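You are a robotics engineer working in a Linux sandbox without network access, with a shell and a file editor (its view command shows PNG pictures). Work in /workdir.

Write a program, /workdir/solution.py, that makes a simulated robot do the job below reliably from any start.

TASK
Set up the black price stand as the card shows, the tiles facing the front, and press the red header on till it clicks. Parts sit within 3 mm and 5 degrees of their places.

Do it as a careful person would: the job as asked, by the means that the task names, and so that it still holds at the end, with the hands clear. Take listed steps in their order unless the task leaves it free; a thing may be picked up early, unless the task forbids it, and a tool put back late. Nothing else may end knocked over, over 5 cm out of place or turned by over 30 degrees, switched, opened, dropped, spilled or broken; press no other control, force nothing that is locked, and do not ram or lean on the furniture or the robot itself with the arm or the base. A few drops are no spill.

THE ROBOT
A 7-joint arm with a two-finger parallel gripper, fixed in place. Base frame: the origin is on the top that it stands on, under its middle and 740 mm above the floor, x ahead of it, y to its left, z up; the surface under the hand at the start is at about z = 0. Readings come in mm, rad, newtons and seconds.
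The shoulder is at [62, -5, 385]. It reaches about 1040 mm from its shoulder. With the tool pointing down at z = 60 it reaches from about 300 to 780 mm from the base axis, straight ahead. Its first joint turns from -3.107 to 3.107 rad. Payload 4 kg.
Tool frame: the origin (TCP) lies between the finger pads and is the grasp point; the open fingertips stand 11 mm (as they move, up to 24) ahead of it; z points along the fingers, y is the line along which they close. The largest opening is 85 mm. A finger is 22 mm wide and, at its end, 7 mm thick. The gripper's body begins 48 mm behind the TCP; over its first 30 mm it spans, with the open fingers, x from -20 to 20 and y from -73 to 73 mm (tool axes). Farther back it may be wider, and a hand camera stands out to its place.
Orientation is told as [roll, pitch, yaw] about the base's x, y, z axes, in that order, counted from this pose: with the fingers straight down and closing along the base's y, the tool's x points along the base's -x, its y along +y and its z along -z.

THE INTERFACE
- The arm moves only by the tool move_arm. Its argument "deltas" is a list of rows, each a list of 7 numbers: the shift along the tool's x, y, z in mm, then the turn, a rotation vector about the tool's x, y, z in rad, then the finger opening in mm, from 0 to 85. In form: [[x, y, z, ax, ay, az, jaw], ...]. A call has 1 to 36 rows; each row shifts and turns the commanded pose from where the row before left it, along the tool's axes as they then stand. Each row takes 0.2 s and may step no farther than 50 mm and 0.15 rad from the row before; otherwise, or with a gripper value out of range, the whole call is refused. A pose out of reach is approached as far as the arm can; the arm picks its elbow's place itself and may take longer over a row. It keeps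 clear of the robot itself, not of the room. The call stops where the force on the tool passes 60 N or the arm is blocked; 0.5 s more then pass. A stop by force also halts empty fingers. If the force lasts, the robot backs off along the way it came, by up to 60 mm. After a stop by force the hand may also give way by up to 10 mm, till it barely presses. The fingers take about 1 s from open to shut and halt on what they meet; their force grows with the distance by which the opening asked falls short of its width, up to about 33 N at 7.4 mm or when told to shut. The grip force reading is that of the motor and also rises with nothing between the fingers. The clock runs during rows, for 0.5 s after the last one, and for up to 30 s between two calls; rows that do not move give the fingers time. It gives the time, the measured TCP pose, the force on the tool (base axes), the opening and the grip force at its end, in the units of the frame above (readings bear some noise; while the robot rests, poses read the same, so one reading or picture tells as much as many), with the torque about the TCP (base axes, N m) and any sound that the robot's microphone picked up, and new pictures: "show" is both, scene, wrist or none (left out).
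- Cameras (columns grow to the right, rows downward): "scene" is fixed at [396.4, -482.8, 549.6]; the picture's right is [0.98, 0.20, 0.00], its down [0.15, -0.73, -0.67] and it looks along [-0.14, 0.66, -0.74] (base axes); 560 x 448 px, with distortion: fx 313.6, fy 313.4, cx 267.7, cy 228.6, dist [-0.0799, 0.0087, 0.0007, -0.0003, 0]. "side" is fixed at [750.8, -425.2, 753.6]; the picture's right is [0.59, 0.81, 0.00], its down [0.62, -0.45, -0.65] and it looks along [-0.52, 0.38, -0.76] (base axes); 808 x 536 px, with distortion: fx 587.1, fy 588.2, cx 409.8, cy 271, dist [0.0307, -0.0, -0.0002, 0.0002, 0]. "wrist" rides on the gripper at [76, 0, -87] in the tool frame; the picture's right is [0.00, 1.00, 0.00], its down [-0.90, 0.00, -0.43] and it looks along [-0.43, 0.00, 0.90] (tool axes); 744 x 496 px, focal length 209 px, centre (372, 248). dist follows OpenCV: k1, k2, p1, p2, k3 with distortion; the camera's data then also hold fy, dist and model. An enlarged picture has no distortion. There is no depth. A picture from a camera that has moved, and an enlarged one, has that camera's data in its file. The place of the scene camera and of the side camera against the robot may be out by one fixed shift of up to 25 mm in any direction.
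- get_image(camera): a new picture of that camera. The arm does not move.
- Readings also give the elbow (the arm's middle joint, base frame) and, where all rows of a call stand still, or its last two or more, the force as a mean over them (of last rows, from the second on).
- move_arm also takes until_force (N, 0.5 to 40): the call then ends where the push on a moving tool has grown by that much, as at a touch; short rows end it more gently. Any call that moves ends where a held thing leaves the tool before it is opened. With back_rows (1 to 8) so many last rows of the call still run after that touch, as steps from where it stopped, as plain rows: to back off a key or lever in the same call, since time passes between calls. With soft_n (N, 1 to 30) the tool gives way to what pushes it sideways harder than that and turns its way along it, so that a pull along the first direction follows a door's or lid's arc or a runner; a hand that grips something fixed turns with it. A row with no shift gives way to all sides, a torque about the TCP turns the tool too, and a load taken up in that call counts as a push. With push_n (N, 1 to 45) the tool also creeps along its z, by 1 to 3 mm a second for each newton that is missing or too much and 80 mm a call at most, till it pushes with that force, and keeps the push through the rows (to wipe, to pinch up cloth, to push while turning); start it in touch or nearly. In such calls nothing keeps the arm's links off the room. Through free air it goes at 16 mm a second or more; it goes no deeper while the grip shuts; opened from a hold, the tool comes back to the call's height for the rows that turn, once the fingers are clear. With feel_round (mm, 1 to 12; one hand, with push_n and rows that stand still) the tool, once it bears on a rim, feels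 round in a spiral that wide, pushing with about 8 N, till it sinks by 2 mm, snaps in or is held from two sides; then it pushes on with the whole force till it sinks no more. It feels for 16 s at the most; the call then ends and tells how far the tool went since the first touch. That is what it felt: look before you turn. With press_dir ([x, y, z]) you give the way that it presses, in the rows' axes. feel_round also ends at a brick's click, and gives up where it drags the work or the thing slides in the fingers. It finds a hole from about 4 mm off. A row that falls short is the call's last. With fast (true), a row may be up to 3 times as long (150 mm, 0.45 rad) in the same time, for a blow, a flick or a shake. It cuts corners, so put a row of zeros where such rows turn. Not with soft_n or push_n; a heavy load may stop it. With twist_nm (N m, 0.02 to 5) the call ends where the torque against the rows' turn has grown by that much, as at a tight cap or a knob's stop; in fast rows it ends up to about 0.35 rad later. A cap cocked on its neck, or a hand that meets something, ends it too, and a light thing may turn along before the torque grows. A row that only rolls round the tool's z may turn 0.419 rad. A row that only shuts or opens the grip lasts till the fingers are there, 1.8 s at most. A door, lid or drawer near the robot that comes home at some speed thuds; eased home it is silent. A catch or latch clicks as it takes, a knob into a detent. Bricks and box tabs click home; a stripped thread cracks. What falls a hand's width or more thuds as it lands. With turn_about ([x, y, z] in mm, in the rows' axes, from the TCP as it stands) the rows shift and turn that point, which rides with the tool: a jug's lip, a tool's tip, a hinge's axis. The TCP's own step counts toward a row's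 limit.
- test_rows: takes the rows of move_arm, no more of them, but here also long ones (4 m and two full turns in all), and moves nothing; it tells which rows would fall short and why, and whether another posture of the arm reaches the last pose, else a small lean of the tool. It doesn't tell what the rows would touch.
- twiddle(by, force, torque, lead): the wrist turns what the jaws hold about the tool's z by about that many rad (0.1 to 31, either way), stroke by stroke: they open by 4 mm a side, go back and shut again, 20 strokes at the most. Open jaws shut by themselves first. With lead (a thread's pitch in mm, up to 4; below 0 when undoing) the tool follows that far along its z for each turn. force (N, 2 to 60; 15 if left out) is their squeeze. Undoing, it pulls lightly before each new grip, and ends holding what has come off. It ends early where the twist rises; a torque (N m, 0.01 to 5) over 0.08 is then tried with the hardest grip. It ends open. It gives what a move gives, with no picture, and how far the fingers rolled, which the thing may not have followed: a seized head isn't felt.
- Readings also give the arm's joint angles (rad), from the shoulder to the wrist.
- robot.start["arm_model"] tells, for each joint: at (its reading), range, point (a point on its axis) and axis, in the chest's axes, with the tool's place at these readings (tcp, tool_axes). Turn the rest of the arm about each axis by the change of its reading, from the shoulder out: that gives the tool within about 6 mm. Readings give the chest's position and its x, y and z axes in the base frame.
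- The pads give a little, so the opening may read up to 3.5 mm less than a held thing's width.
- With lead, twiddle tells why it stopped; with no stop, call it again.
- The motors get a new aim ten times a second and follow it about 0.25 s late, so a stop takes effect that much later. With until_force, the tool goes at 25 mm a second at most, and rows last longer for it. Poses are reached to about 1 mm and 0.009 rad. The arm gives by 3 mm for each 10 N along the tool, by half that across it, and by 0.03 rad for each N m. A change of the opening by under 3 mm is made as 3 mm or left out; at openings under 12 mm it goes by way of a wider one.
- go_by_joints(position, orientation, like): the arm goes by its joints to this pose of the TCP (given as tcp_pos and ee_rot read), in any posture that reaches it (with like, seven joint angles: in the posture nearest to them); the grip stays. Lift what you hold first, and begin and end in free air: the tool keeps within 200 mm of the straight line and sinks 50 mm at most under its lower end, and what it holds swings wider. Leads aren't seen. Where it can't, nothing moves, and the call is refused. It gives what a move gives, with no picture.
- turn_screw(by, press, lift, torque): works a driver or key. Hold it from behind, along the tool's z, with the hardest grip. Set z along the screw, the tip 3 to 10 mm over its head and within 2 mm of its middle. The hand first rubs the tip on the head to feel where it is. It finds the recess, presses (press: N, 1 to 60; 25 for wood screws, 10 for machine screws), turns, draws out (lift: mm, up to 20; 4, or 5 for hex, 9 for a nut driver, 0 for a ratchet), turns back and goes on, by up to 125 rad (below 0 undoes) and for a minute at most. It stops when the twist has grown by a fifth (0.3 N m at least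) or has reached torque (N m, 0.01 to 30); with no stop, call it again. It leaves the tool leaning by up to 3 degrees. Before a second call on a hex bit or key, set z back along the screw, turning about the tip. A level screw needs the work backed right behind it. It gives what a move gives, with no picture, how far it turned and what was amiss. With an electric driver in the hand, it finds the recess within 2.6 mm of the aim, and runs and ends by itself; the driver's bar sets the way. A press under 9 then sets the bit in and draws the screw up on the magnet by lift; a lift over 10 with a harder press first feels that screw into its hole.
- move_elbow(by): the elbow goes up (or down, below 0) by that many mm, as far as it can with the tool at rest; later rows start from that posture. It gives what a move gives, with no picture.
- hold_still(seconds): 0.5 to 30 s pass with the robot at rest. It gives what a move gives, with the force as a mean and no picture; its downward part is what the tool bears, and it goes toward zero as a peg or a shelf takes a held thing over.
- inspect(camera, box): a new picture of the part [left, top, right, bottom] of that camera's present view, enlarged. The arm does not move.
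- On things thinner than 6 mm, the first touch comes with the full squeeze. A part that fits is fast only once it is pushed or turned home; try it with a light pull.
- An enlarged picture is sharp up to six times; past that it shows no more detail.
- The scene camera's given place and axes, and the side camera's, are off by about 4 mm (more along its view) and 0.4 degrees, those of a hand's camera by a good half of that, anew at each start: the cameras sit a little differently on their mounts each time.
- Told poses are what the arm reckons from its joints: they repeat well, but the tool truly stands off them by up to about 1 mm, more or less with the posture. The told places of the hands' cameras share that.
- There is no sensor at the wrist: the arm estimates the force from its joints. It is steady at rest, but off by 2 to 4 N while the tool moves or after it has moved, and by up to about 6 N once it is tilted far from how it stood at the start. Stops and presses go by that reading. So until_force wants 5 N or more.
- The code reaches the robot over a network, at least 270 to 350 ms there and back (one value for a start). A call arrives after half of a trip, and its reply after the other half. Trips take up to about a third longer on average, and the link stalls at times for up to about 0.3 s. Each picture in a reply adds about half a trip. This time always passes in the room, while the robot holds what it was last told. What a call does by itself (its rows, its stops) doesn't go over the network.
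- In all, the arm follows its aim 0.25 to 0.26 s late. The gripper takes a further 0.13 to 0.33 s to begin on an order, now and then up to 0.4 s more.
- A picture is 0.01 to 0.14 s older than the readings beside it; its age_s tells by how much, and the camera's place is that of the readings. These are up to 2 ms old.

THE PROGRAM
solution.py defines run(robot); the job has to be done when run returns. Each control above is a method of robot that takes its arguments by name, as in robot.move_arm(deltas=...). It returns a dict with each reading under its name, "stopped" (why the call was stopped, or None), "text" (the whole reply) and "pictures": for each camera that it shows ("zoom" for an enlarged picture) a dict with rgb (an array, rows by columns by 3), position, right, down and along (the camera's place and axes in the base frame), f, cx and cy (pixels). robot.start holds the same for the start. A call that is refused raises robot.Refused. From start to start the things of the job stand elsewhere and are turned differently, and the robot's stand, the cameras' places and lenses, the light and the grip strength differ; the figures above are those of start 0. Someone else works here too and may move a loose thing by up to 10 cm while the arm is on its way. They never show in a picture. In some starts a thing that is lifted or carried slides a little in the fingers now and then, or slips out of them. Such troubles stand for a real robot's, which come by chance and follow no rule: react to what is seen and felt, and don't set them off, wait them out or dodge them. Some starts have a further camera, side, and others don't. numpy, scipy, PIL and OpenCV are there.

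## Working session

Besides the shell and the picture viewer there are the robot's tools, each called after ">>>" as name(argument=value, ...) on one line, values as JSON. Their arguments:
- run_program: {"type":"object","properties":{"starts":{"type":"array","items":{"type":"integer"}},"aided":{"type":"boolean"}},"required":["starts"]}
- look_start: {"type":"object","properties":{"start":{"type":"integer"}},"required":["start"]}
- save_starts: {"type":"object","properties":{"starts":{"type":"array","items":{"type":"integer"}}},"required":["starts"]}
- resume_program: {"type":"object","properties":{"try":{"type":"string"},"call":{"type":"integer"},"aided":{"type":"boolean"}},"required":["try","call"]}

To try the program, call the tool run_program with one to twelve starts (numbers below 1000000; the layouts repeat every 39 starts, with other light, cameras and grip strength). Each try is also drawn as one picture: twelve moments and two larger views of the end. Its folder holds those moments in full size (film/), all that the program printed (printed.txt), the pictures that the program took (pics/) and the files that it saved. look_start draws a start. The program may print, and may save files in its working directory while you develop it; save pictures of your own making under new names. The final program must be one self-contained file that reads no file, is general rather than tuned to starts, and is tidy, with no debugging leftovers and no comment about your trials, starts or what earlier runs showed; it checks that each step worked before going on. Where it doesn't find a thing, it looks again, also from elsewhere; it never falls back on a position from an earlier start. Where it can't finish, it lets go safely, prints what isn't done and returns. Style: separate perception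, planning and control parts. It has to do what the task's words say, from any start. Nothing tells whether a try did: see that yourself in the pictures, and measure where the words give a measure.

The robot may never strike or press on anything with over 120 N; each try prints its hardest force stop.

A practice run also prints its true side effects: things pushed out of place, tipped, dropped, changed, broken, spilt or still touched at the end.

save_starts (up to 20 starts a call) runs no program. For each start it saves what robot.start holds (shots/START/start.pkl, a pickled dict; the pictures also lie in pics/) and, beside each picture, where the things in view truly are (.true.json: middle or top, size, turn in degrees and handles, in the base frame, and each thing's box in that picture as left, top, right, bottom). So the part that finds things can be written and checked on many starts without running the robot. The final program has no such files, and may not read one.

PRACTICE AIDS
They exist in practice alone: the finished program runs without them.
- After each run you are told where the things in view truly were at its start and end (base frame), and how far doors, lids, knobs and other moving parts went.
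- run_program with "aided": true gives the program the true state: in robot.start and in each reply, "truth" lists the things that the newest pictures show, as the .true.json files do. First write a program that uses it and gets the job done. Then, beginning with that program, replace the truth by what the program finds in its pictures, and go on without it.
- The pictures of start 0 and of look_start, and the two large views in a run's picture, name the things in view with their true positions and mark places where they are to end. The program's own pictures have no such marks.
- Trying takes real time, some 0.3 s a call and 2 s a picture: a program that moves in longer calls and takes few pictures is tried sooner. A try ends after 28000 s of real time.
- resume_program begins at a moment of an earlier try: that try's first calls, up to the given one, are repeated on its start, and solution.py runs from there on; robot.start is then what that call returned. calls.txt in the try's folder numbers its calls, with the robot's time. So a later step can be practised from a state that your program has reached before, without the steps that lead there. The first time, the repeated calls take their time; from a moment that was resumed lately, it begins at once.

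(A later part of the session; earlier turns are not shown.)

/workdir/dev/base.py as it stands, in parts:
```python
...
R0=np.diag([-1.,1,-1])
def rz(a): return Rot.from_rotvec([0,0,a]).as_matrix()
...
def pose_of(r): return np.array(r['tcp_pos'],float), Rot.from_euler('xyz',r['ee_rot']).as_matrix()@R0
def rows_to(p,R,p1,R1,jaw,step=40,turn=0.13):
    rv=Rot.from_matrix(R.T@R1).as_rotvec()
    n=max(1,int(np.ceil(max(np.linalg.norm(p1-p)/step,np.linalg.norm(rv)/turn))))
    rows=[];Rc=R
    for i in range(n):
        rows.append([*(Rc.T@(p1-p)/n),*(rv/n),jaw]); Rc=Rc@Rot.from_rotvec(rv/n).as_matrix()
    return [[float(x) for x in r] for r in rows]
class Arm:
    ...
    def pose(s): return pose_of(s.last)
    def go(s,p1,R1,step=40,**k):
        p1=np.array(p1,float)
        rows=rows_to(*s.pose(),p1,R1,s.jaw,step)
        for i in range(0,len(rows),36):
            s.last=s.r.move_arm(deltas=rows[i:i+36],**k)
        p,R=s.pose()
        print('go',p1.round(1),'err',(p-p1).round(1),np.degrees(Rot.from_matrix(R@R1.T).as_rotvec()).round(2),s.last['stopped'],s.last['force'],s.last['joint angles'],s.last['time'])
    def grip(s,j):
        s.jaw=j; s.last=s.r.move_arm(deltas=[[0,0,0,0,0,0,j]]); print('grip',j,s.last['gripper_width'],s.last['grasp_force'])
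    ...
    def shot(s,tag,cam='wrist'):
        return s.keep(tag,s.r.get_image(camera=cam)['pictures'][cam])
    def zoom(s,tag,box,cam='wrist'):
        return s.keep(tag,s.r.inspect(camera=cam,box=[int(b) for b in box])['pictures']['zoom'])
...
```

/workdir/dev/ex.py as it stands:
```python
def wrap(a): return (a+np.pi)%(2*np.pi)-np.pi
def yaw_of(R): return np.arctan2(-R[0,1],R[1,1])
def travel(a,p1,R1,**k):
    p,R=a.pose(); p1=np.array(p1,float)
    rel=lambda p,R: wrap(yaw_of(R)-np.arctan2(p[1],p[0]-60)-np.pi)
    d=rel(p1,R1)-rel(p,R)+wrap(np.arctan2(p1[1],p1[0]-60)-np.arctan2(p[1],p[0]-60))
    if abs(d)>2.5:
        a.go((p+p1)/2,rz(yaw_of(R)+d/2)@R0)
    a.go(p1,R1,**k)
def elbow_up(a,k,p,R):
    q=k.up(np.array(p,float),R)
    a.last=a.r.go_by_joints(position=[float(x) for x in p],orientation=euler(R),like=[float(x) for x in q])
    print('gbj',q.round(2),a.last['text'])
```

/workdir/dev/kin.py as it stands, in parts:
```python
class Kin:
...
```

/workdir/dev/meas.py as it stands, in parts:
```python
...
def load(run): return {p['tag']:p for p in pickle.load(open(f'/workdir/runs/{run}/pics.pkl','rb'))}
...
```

View /workdir/tmp/a.png

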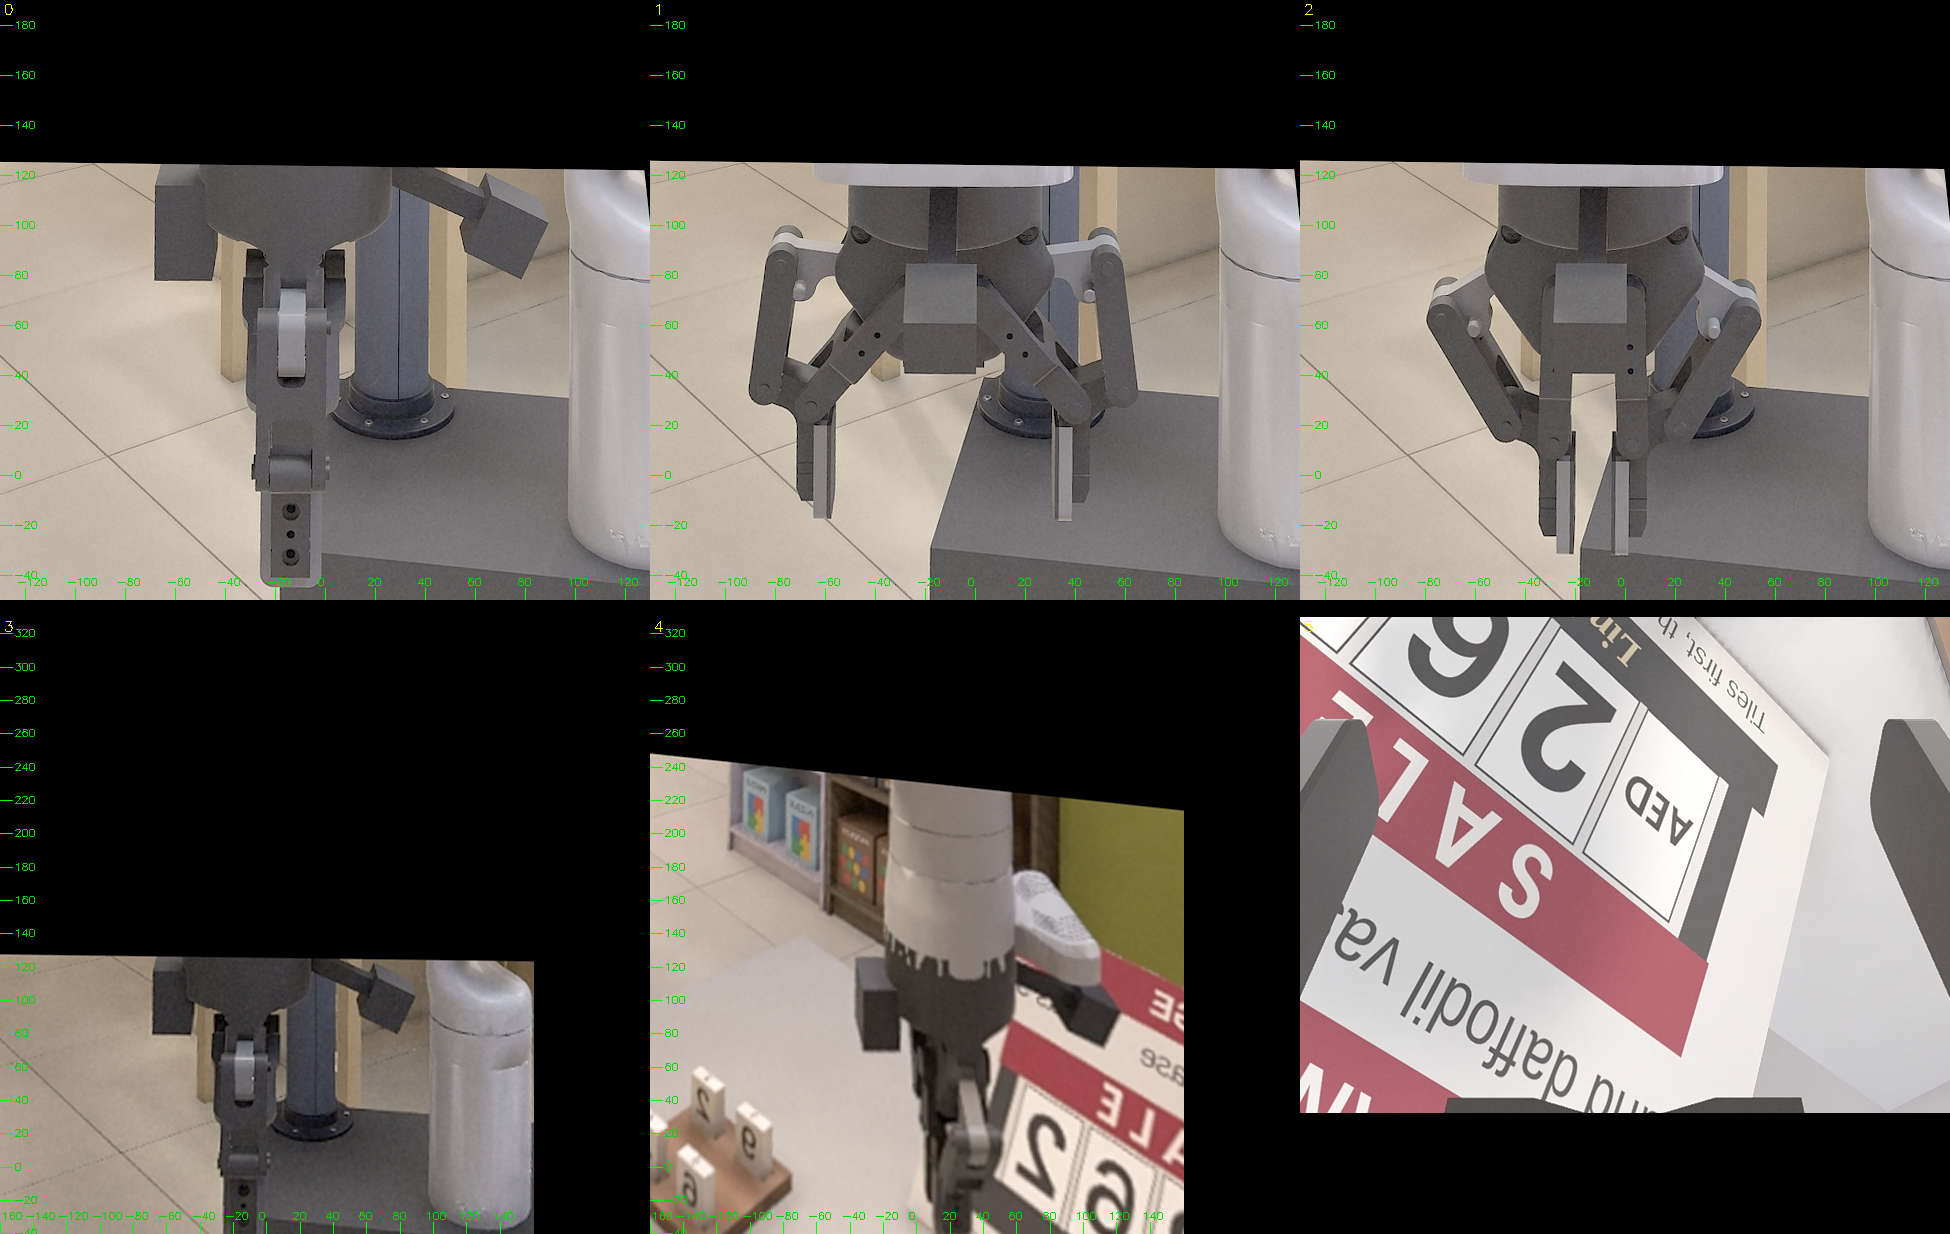

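```bash
cd /workdir; cat dev/base.py dev/kin.py dev/ex.py > solution.py; cat >> solution.py <<'E'
def run(robot):
    a=Arm(robot); k=Kin(robot.start)
    p,R=a.pose()
    Rt=rz(np.radians(-140))@R0; c=np.array([433.,48,135])
    def rep(tag,r,tp):
        p,R=pose_of(r);print(tag,(p-tp).round(1),np.degrees(Rot.from_matrix(R@Rt.T).as_rotvec()).round(2),r['force'],r['time'],r['stopped'] and r['stopped'][:20],[ (k,v) for k,v in r.items() if 'sound' in k],[l for l in r['text'].split('\n') if 'click' in l or 'sound' in l])
    r=robot.hold_still(seconds=.5);cur=np.array([433,48,170.]);rep('h',r,cur)
    def mv(t,step=40,pad=0,**kw):
        nonlocal cur
        t=np.array(t,float);r=robot.move_arm(deltas=rows_to(cur,Rt,t,Rt,0,step)+[[0,0,0,0,0,0,0]]*pad,**kw);cur=t;rep('m',r,t);return r
    for t,step in(([433,48,135],40),([473,68,200],40),([433,48,135],40),([434,48,135],40),([434,48.5,135],40),([403,48,195],15),([433,48,135],15)):
        mv(t,step);rep('  h',robot.hold_still(seconds=.5),cur);rep('  h',robot.hold_still(seconds=1),cur)
    mv([433,48,120],5)
    r=mv([433,48,98],1,until_force=8);cur=np.array([433,48,r['tcp_pos'][2]])
    for i in range(12):
        r=mv(cur-[0,0,1],.5)
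    print(r['text'])
    mv(cur+[0,0,12],3)
    a.last=robot.hold_still(seconds=.5)
    a.grip(45);a.go([433,48,190],Rt);a.shot('end')
E
```

```text
(no output)
```

>>> resume_program(try="runs/006_start1", call=49, aided=true)

```text
start 1: the program ran to its end; ended at 123 s after 41 calls; force stops 0; side effects: none; picture: runs/007_start1/film.png
truly, at the start (base frame, mm): price stand middle [433.0, 48.0, 42.0], turned -140.0 degrees; currency tile middle [651.0, 158.0, 39.0], turned -154.0 degrees; number two tile middle [681.0, 261.0, 39.0], turned -154.0 degrees; number six tile middle [241.0, -138.0, 39.0], turned -143.0 degrees; number two tile middle [232.0, -246.0, 39.0], turned -143.0 degrees; sale header middle [533.0, -14.0, 18.0], turned -148.0 degrees; price change card middle [664.0, -124.0, 133.0], turned -138.0 degrees; number nine tile middle [616.0, 230.0, 39.0], turned -154.0 degrees; number three tile middle [716.0, 189.0, 39.0], turned -154.0 degrees; number nine tile middle [289.0, -202.0, 39.0], turned -143.0 degrees; tile holder middle [666.0, 210.0, 9.0], turned -154.0 degrees; tile holder middle [236.0, -192.0, 9.0], turned -143.0 degrees
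truly, at the end (base frame, mm): price stand middle [434.0, 48.0, 42.0], turned -140.0 degrees; currency tile middle [487.0, 92.0, 43.0], turned -140.0 degrees; number two tile middle [681.0, 261.0, 39.0], turned -154.0 degrees; number six tile middle [241.0, -138.0, 39.0], turned -143.0 degrees; number two tile middle [232.0, -246.0, 39.0], turned -143.0 degrees; sale header middle [434.0, 48.0, 92.0], turned -140.0 degrees; number nine tile middle [616.0, 230.0, 39.0], turned -154.0 degrees; price change card middle [664.0, -124.0, 133.0], turned -138.0 degrees; number nine tile middle [289.0, -202.0, 39.0], turned -143.0 degrees; tile holder middle [666.0, 210.0, 9.0], turned -154.0 degrees; number three tile middle [716.0, 189.0, 39.0], turned -154.0 degrees; tile holder middle [236.0, -192.0, 9.0], turned -143.0 degrees; number four tile middle [183.0, -182.0, 39.0], turned -143.0 degrees
 0.18 -0.2 ] [-1.0, -0.8, -2.0] 79.4 None [] []
  h [ 0.2  0.6 -0.4] [-0.15  0.18 -0.2 ] [-1.0, -0.8, -2.0] 81.3 None [] []
m [ 0.2  0.1 -0.4] [-0.15  0.18 -0.2 ] [-1.0, -0.8, -2.1] 82.3 None [] []
  h [ 0.2  0.  -0.4] [-0.15  0.18 -0.2 ] [-1.0, -0.7, -2.1] 83.7 None [] []
  h [ 0.2  0.  -0.4] [-0.15  0.18 -0.2 ] [-1.1, -0.8, -2.0] 85.5 None [] []
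m [ 0.1  0.3 -0.1] [-0.15  0.18 -0.2 ] [-0.8, -0.1, -2.3] 87.4 None [] []
  h [0.2 0.3 0.2] [-0.15  0.18 -0.2 ] [-0.8, 0.2, -2.0] 88.8 None [] []
  h [0.2 0.3 0.2] [-0.15  0.18 -0.2 ] [-0.8, 0.3, -2.0] 90.6 None [] []
m [ 0.  -0.1 -0.5] [-0.15  0.18 -0.2 ] [-1.5, -0.9, -0.9] 92.5 None [] []
  h [-0.3 -0.1 -0.3] [-0.15  0.18 -0.2 ] [-1.5, -0.8, -0.6] 93.8 None [] []
  h [-0.4 -0.1 -0.4] [-0.15  0.18 -0.2 ] [-1.5, -0.8, -0.6] 95.7 None [] []
m [ 0.1 -0.2 -0.1] [-0.18  0.22 -0.2 ] [-2.1, -1.5, -0.6] 97.1 None [] []
m [ 0.4 -0.1  9.7] [-0.07  0.09 -0.2 ] [-0.8, -0.8, -0.1] 101.4 stopped in row 17: t [] []
m [ 0.4 -0.1  0.9] [ 0.   0.  -0.2] [-1.3, -1.0, 1.8] 102.6 None [] []
m [ 0.4 -0.1  1.9] [ 0.   0.  -0.2] [-1.8, -1.1, 4.2] 103.9 None [] []
m [ 0.4 -0.1  2.8] [ 0.   0.  -0.2] [-2.4, -1.3, 6.8] 105.1 None [] []
m [ 0.4 -0.1  3.8] [-0.04  0.04 -0.32] [-2.8, -1.3, 9.0] 106.4 None [] []
m [ 0.4 -0.1  4.7] [-0.04  0.04 -0.32] [-3.2, -1.3, 11.6] 107.7 None [] []
m [ 0.5 -0.1  5.7] [-0.04  0.04 -0.32] [-3.8, -1.5, 13.9] 108.9 None [] []
m [ 0.5 -0.1  6.7] [-0.04  0.04 -0.32] [-4.3, -1.5, 16.1] 110.2 None [] []
m [ 0.5 -0.1  7.6] [-0.04  0.04 -0.32] [-4.4, -1.6, 16.1] 111.5 None [] []
m [-0.2 -0.4  7.9] [-0.04  0.04 -0.2 ] [-4.8, -1.7, 18.7] 112.7 None [] []
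m [-0.1 -0.4  8.8] [-0.04  0.04 -0.2 ] [-5.3, -1.9, 21.1] 114.0 None [] []
m [-0.1 -0.4  9.8] [-0.04  0.04 -0.2 ] [-5.7, -1.9, 23.2] 115.2 None [] []
m [-0.1 -0.4 10.8] [-0.04  0.04 -0.2 ] [-6.3, -2.0, 25.9] 116.5 None [] []
time: 116.5
tcp_pos: [432.9, 47.6, 106.5]
ee_rot: [0.0, -0.001, -2.447]
force: [-6.3, -2.0, 25.9]
wrist_torque: [0.18, 0.16, -0.04]
gripper_width: 22.1
grasp_force: 42.9
joint angles: [0.12, 0.688, -0.007, 2.096, 0.012, 0.36, 0.557]
elbow: [326.1, 26.8, 709.8]
joints allow a turn about the tool's z of: [4.887, -3.665]
chest position: [-0.0, 0.1, 384.8]
chest axes: [[1.0, 0.0, 0.0004], [0.0, 1.0, 0.0], [-0.0004, 0.0, 1.0]]
m [-0.1 -0.4 -1.1] [-0.04  0.04 -0.2 ] [-0.1, -0.9, -3.2] 118.1 None [] []
grip 45 45.5 0.1
go [433.  48. 190.] err [-0.1  0.1  0.6] [0.   0.   0.31] None [-2.0, 0.4, -2.0] [0.11, 0.483, -0.021, 2.046, 0.017, 0.613, 0.56] 122.6
```

```bash
cd /workdir; d=$(ls -d runs/* | tail -1); echo $d; cut -c1-170 $d/printed.txt | head -42
```

```text
runs/007_start1
h [ 0.2  0.  -0.2] [-0.15  0.18 -0.2 ] [0.9, -2.0, -2.4] 63.8 None [] []
m [ 0.1 -0.1 -0.2] [-0.15  0.18 -0.2 ] [-2.2, -0.1, -3.0] 64.8 None [] []
  h [-0.1 -0.1  0.1] [-0.15  0.18 -0.2 ] [-2.1, 0.0, -3.2] 66.2 None [] []
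  h [-0.2 -0.2  0.1] [-0.15  0.18 -0.2 ] [-2.1, 0.0, -3.1] 68.1 None [] []
m [-0.5  0.1 -0.4] [-0.18  0.22 -0.2 ] [-1.8, 0.8, -3.1] 69.4 None [] []
  h [-0.6 -0.1  0. ] [-0.15  0.18 -0.2 ] [-1.5, 0.6, -2.8] 70.7 None [] []
  h [-0.6 -0.1  0. ] [-0.15  0.18 -0.2 ] [-1.5, 0.7, -2.8] 72.6 None [] []
m [0.2 0.6 0.5] [-0.15  0.18 -0.2 ] [-0.6, -0.9, -1.8] 73.8 None [] []
  h [-0.3  0.2 -0.3] [-0.15  0.18 -0.2 ] [-0.6, -1.5, -1.7] 75.2 None [] []
  h [-0.3  0.2 -0.3] [-0.15  0.18 -0.2 ] [-0.5, -1.5, -1.7] 77.0 None [] []
m [ 0.3  0.6 -0.4] [-0.18  0.22 -0.2 ] [-1.3, -0.8, -2.2] 78.1 None [] []
  h [ 0.2  0.5 -0.4] [-0.15  0.18 -0.2 ] [-1.0, -0.8, -2.0] 79.4 None [] []
  h [ 0.2  0.6 -0.4] [-0.15  0.18 -0.2 ] [-1.0, -0.8, -2.0] 81.3 None [] []
m [ 0.2  0.1 -0.4] [-0.15  0.18 -0.2 ] [-1.0, -0.8, -2.1] 82.3 None [] []
  h [ 0.2  0.  -0.4] [-0.15  0.18 -0.2 ] [-1.0, -0.7, -2.1] 83.7 None [] []
  h [ 0.2  0.  -0.4] [-0.15  0.18 -0.2 ] [-1.1, -0.8, -2.0] 85.5 None [] []
m [ 0.1  0.3 -0.1] [-0.15  0.18 -0.2 ] [-0.8, -0.1, -2.3] 87.4 None [] []
  h [0.2 0.3 0.2] [-0.15  0.18 -0.2 ] [-0.8, 0.2, -2.0] 88.8 None [] []
  h [0.2 0.3 0.2] [-0.15  0.18 -0.2 ] [-0.8, 0.3, -2.0] 90.6 None [] []
m [ 0.  -0.1 -0.5] [-0.15  0.18 -0.2 ] [-1.5, -0.9, -0.9] 92.5 None [] []
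  h [-0.3 -0.1 -0.3] [-0.15  0.18 -0.2 ] [-1.5, -0.8, -0.6] 93.8 None [] []
  h [-0.4 -0.1 -0.4] [-0.15  0.18 -0.2 ] [-1.5, -0.8, -0.6] 95.7 None [] []
m [ 0.1 -0.2 -0.1] [-0.18  0.22 -0.2 ] [-2.1, -1.5, -0.6] 97.1 None [] []
m [ 0.4 -0.1  9.7] [-0.07  0.09 -0.2 ] [-0.8, -0.8, -0.1] 101.4 stopped in row 17: t [] []
m [ 0.4 -0.1  0.9] [ 0.   0.  -0.2] [-1.3, -1.0, 1.8] 102.6 None [] []
m [ 0.4 -0.1  1.9] [ 0.   0.  -0.2] [-1.8, -1.1, 4.2] 103.9 None [] []
m [ 0.4 -0.1  2.8] [ 0.   0.  -0.2] [-2.4, -1.3, 6.8] 105.1 None [] []
m [ 0.4 -0.1  3.8] [-0.04  0.04 -0.32] [-2.8, -1.3, 9.0] 106.4 None [] []
m [ 0.4 -0.1  4.7] [-0.04  0.04 -0.32] [-3.2, -1.3, 11.6] 107.7 None [] []
m [ 0.5 -0.1  5.7] [-0.04  0.04 -0.32] [-3.8, -1.5, 13.9] 108.9 None [] []
m [ 0.5 -0.1  6.7] [-0.04  0.04 -0.32] [-4.3, -1.5, 16.1] 110.2 None [] []
m [ 0.5 -0.1  7.6] [-0.04  0.04 -0.32] [-4.4, -1.6, 16.1] 111.5 None [] []
m [-0.2 -0.4  7.9] [-0.04  0.04 -0.2 ] [-4.8, -1.7, 18.7] 112.7 None [] []
m [-0.1 -0.4  8.8] [-0.04  0.04 -0.2 ] [-5.3, -1.9, 21.1] 114.0 None [] []
m [-0.1 -0.4  9.8] [-0.04  0.04 -0.2 ] [-5.7, -1.9, 23.2] 115.2 None [] []
m [-0.1 -0.4 10.8] [-0.04  0.04 -0.2 ] [-6.3, -2.0, 25.9] 116.5 None [] []
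time: 116.5
tcp_pos: [432.9, 47.6, 106.5]
ee_rot: [0.0, -0.001, -2.447]
force: [-6.3, -2.0, 25.9]
wrist_torque: [0.18, 0.16, -0.04]
gripper_width: 22.1
```

```bash
cd /workdir; cat dev/base.py dev/kin.py dev/ex.py > solution.py; cat >> solution.py <<'E'
STD=('time','tcp_pos','ee_rot','force','wrist_torque','gripper_width','grasp_force','joint','elbow','chest')
def run(robot):
    a=Arm(robot); k=Kin(robot.start)
    Rt=rz(np.radians(-140))@R0; cur=np.array([433,48,170.])
    def mv(t,step=40,pad=0,**kw):
        nonlocal cur
        t=np.array(t,float);r=robot.move_arm(deltas=rows_to(cur,Rt,t,Rt,0,step)+[[0,0,0,0,0,0,0]]*pad,**kw);cur=t
        print(t[2].round(1),r['tcp_pos'],r['force'],r['wrist_torque'],[l[:60] for l in r['text'].split('\n') if not l.startswith(STD)],[k for k in r if not k.startswith(STD)]);return r
    mv([433.3,48,120],10)
    r=mv([433.3,48,98],1,until_force=8);cur=np.array([433.3,48,r['tcp_pos'][2]])
    for i in range(10):
        r=mv(cur-[0,0,2],.5)
    mv(cur+[0,0,19],3)
    for i in range(3):
        r=mv(cur+[0,0,1.5],.5)
    a.last=robot.hold_still(seconds=.5)
    a.grip(45);a.go([433,48,190],Rt);a.shot('end')
    a.zoom('s',[200,200,400,340],'scene')
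E
```

```text
(no output)
```

>>> resume_program(try="runs/006_start1", call=49)

```text
start 1: the program ran to its end; ended at 99 s after 21 calls; force stops 0; side effects: none; picture: runs/008_start1/film.png
truly, at the start (base frame, mm): price stand middle [433.0, 48.0, 42.0], turned -140.0 degrees; currency tile middle [651.0, 158.0, 39.0], turned -154.0 degrees; number two tile middle [681.0, 261.0, 39.0], turned -154.0 degrees; number six tile middle [241.0, -138.0, 39.0], turned -143.0 degrees; number two tile middle [232.0, -246.0, 39.0], turned -143.0 degrees; sale header middle [533.0, -14.0, 18.0], turned -148.0 degrees; price change card middle [664.0, -124.0, 133.0], turned -138.0 degrees; number nine tile middle [616.0, 230.0, 39.0], turned -154.0 degrees; number three tile middle [716.0, 189.0, 39.0], turned -154.0 degrees; number nine tile middle [289.0, -202.0, 39.0], turned -143.0 degrees; tile holder middle [666.0, 210.0, 9.0], turned -154.0 degrees; tile holder middle [236.0, -192.0, 9.0], turned -143.0 degrees
truly, at the end (base frame, mm): price stand middle [434.0, 48.0, 42.0], turned -140.0 degrees; currency tile middle [487.0, 92.0, 43.0], turned -140.0 degrees; number two tile middle [681.0, 261.0, 39.0], turned -154.0 degrees; number six tile middle [241.0, -138.0, 39.0], turned -143.0 degrees; number two tile middle [232.0, -246.0, 39.0], turned -143.0 degrees; sale header middle [434.0, 48.0, 92.0], turned -140.0 degrees; price change card middle [664.0, -124.0, 133.0], turned -138.0 degrees; number nine tile middle [616.0, 230.0, 39.0], turned -154.0 degrees; number nine tile middle [289.0, -202.0, 39.0], turned -143.0 degrees; tile holder middle [666.0, 210.0, 9.0], turned -154.0 degrees; number three tile middle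 [716.0, 189.0, 39.0], turned -154.0 degrees; tile holder middle [236.0, -192.0, 9.0], turned -143.0 degrees; number four tile middle [183.0, -182.0, 39.0], turned -143.0 degrees
120.0 [432.2, 47.8, 119.6] [-1.5, 0.0, -0.7] [0.1, -0.12, 0.08] [] ['stopped', 'text', 'pictures']
98.0 [433.4, 47.8, 108.1] [-1.1, -1.8, 0.9] [0.42, -0.19, 0.05] ['stopped in row 17: the force on the tool changed by as much '] ['stopped', 'text', 'stopped in row 17', 'pictures']
106.1 [433.4, 47.8, 108.0] [-2.2, -2.1, 5.4] [0.43, -0.19, 0.06] [] ['stopped', 'text', 'pictures']
104.1 [433.4, 47.8, 107.9] [-3.1, -2.2, 10.3] [0.41, -0.13, 0.03] [] ['stopped', 'text', 'pictures']
102.1 [433.4, 47.8, 107.8] [-4.2, -2.3, 15.1] [0.41, -0.1, 0.03] [] ['stopped', 'text', 'pictures']
100.1 [433.4, 47.8, 107.8] [-4.6, -2.4, 17.6] [0.36, -0.05, 0.04] [] ['stopped', 'text', 'pictures']
98.1 [433.2, 47.9, 107.1] [-5.3, -2.5, 22.2] [0.33, 0.04, 0.04] ['heard: snap'] ['stopped', 'text', 'heard', 'pictures']
96.1 [433.2, 47.9, 107.1] [-6.2, -2.5, 27.0] [0.3, 0.08, 0.04] [] ['stopped', 'text', 'pictures']
94.1 [433.2, 47.9, 107.1] [-7.1, -2.7, 31.7] [0.3, 0.12, 0.04] [] ['stopped', 'text', 'pictures']
92.1 [433.2, 47.9, 107.0] [-8.0, -2.8, 36.4] [0.28, 0.17, 0.04] [] ['stopped', 'text', 'pictures']
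90.1 [433.3, 47.9, 107.0] [-9.1, -2.9, 41.2] [0.27, 0.18, 0.03] [] ['stopped', 'text', 'pictures']
88.1 [433.3, 48.1, 105.9] [-9.2, -3.1, 41.0] [0.25, 0.13, 0.08] [] ['stopped', 'text', 'pictures']
107.1 [433.3, 48.1, 105.9] [-0.3, -1.9, -2.6] [0.31, -0.15, 0.09] [] ['stopped', 'text', 'pictures']
108.6 [433.3, 48.1, 105.9] [0.3, -1.6, -9.2] [0.3, -0.18, 0.09] [] ['stopped', 'text', 'pictures']
110.1 [432.9, 48.2, 105.8] [-1.1, -1.8, -11.7] [0.26, -0.14, 0.05] [] ['stopped', 'text', 'pictures']
111.6 [433.0, 47.9, 107.1] [-1.8, -2.0, -14.4] [0.32, -0.1, -0.05] [] ['stopped', 'text', 'pictures']
grip 45 45.5 0.1
go [433.  48. 190.] err [-0.8 -0.7  5.5] [ 0.39 -0.2   0.08] None [-0.9, -1.0, -0.5] [0.089, 0.469, -0.037, 2.047, 0.017, 0.62, 0.564] 97.3
```

```bash
cd /workdir
python3 - <<'E'
import json,glob,pickle,numpy as np
out=[]
for s in range(39):
    if s==29: continue
    th={}
    for f in glob.glob(f'shots/{s}/pics/*.true.json'):
        for t in json.load(open(f))['things']: th[t['name']]=t
    d=pickle.load(open(f'shots/{s}/start.pkl','rb'));c=d['pictures']['scene']
    a=c['position']-c['along']*c['position'][2]/c['along'][2];st=th['price stand']['centre']
    az=lambda p:np.degrees(np.arctan2(p[1],p[0]-60))
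    out.append(f"{s}:{az(a)-az(st):.0f}/{np.linalg.norm(a[:2]-st[:2]):.0f}/{az(d['tcp_pos'])-az(st):.0f}")
print(' '.join(out))
E
```

```text
0:34/148/23 1:-17/144/-13 2:21/172/40 3:-9/60/12 4:-29/231/38 5:36/184/14 6:21/194/-16 7:5/98/-43 8:-2/141/-29 9:-6/151/19 10:-28/213/-50 11:29/167/-6 12:-21/155/43 13:-11/86/-50 14:-19/166/28 15:1/18/12 16:29/205/53 17:7/152/-44 18:19/125/16 19:-18/118/51 20:15/127/-36 21:-12/79/-11 22:-11/150/2 23:-12/107/26 24:-9/115/35 25:-5/37/14 26:32/149/-1 27:0/9/-30 28:-11/123/-23 30:-12/103/-20 31:-5/80/-22 32:-8/75/29 33:-3/69/48 34:-4/104/-46 35:-18/215/6 36:13/134/14 37:-19/145/5 38:-14/142/-49
```

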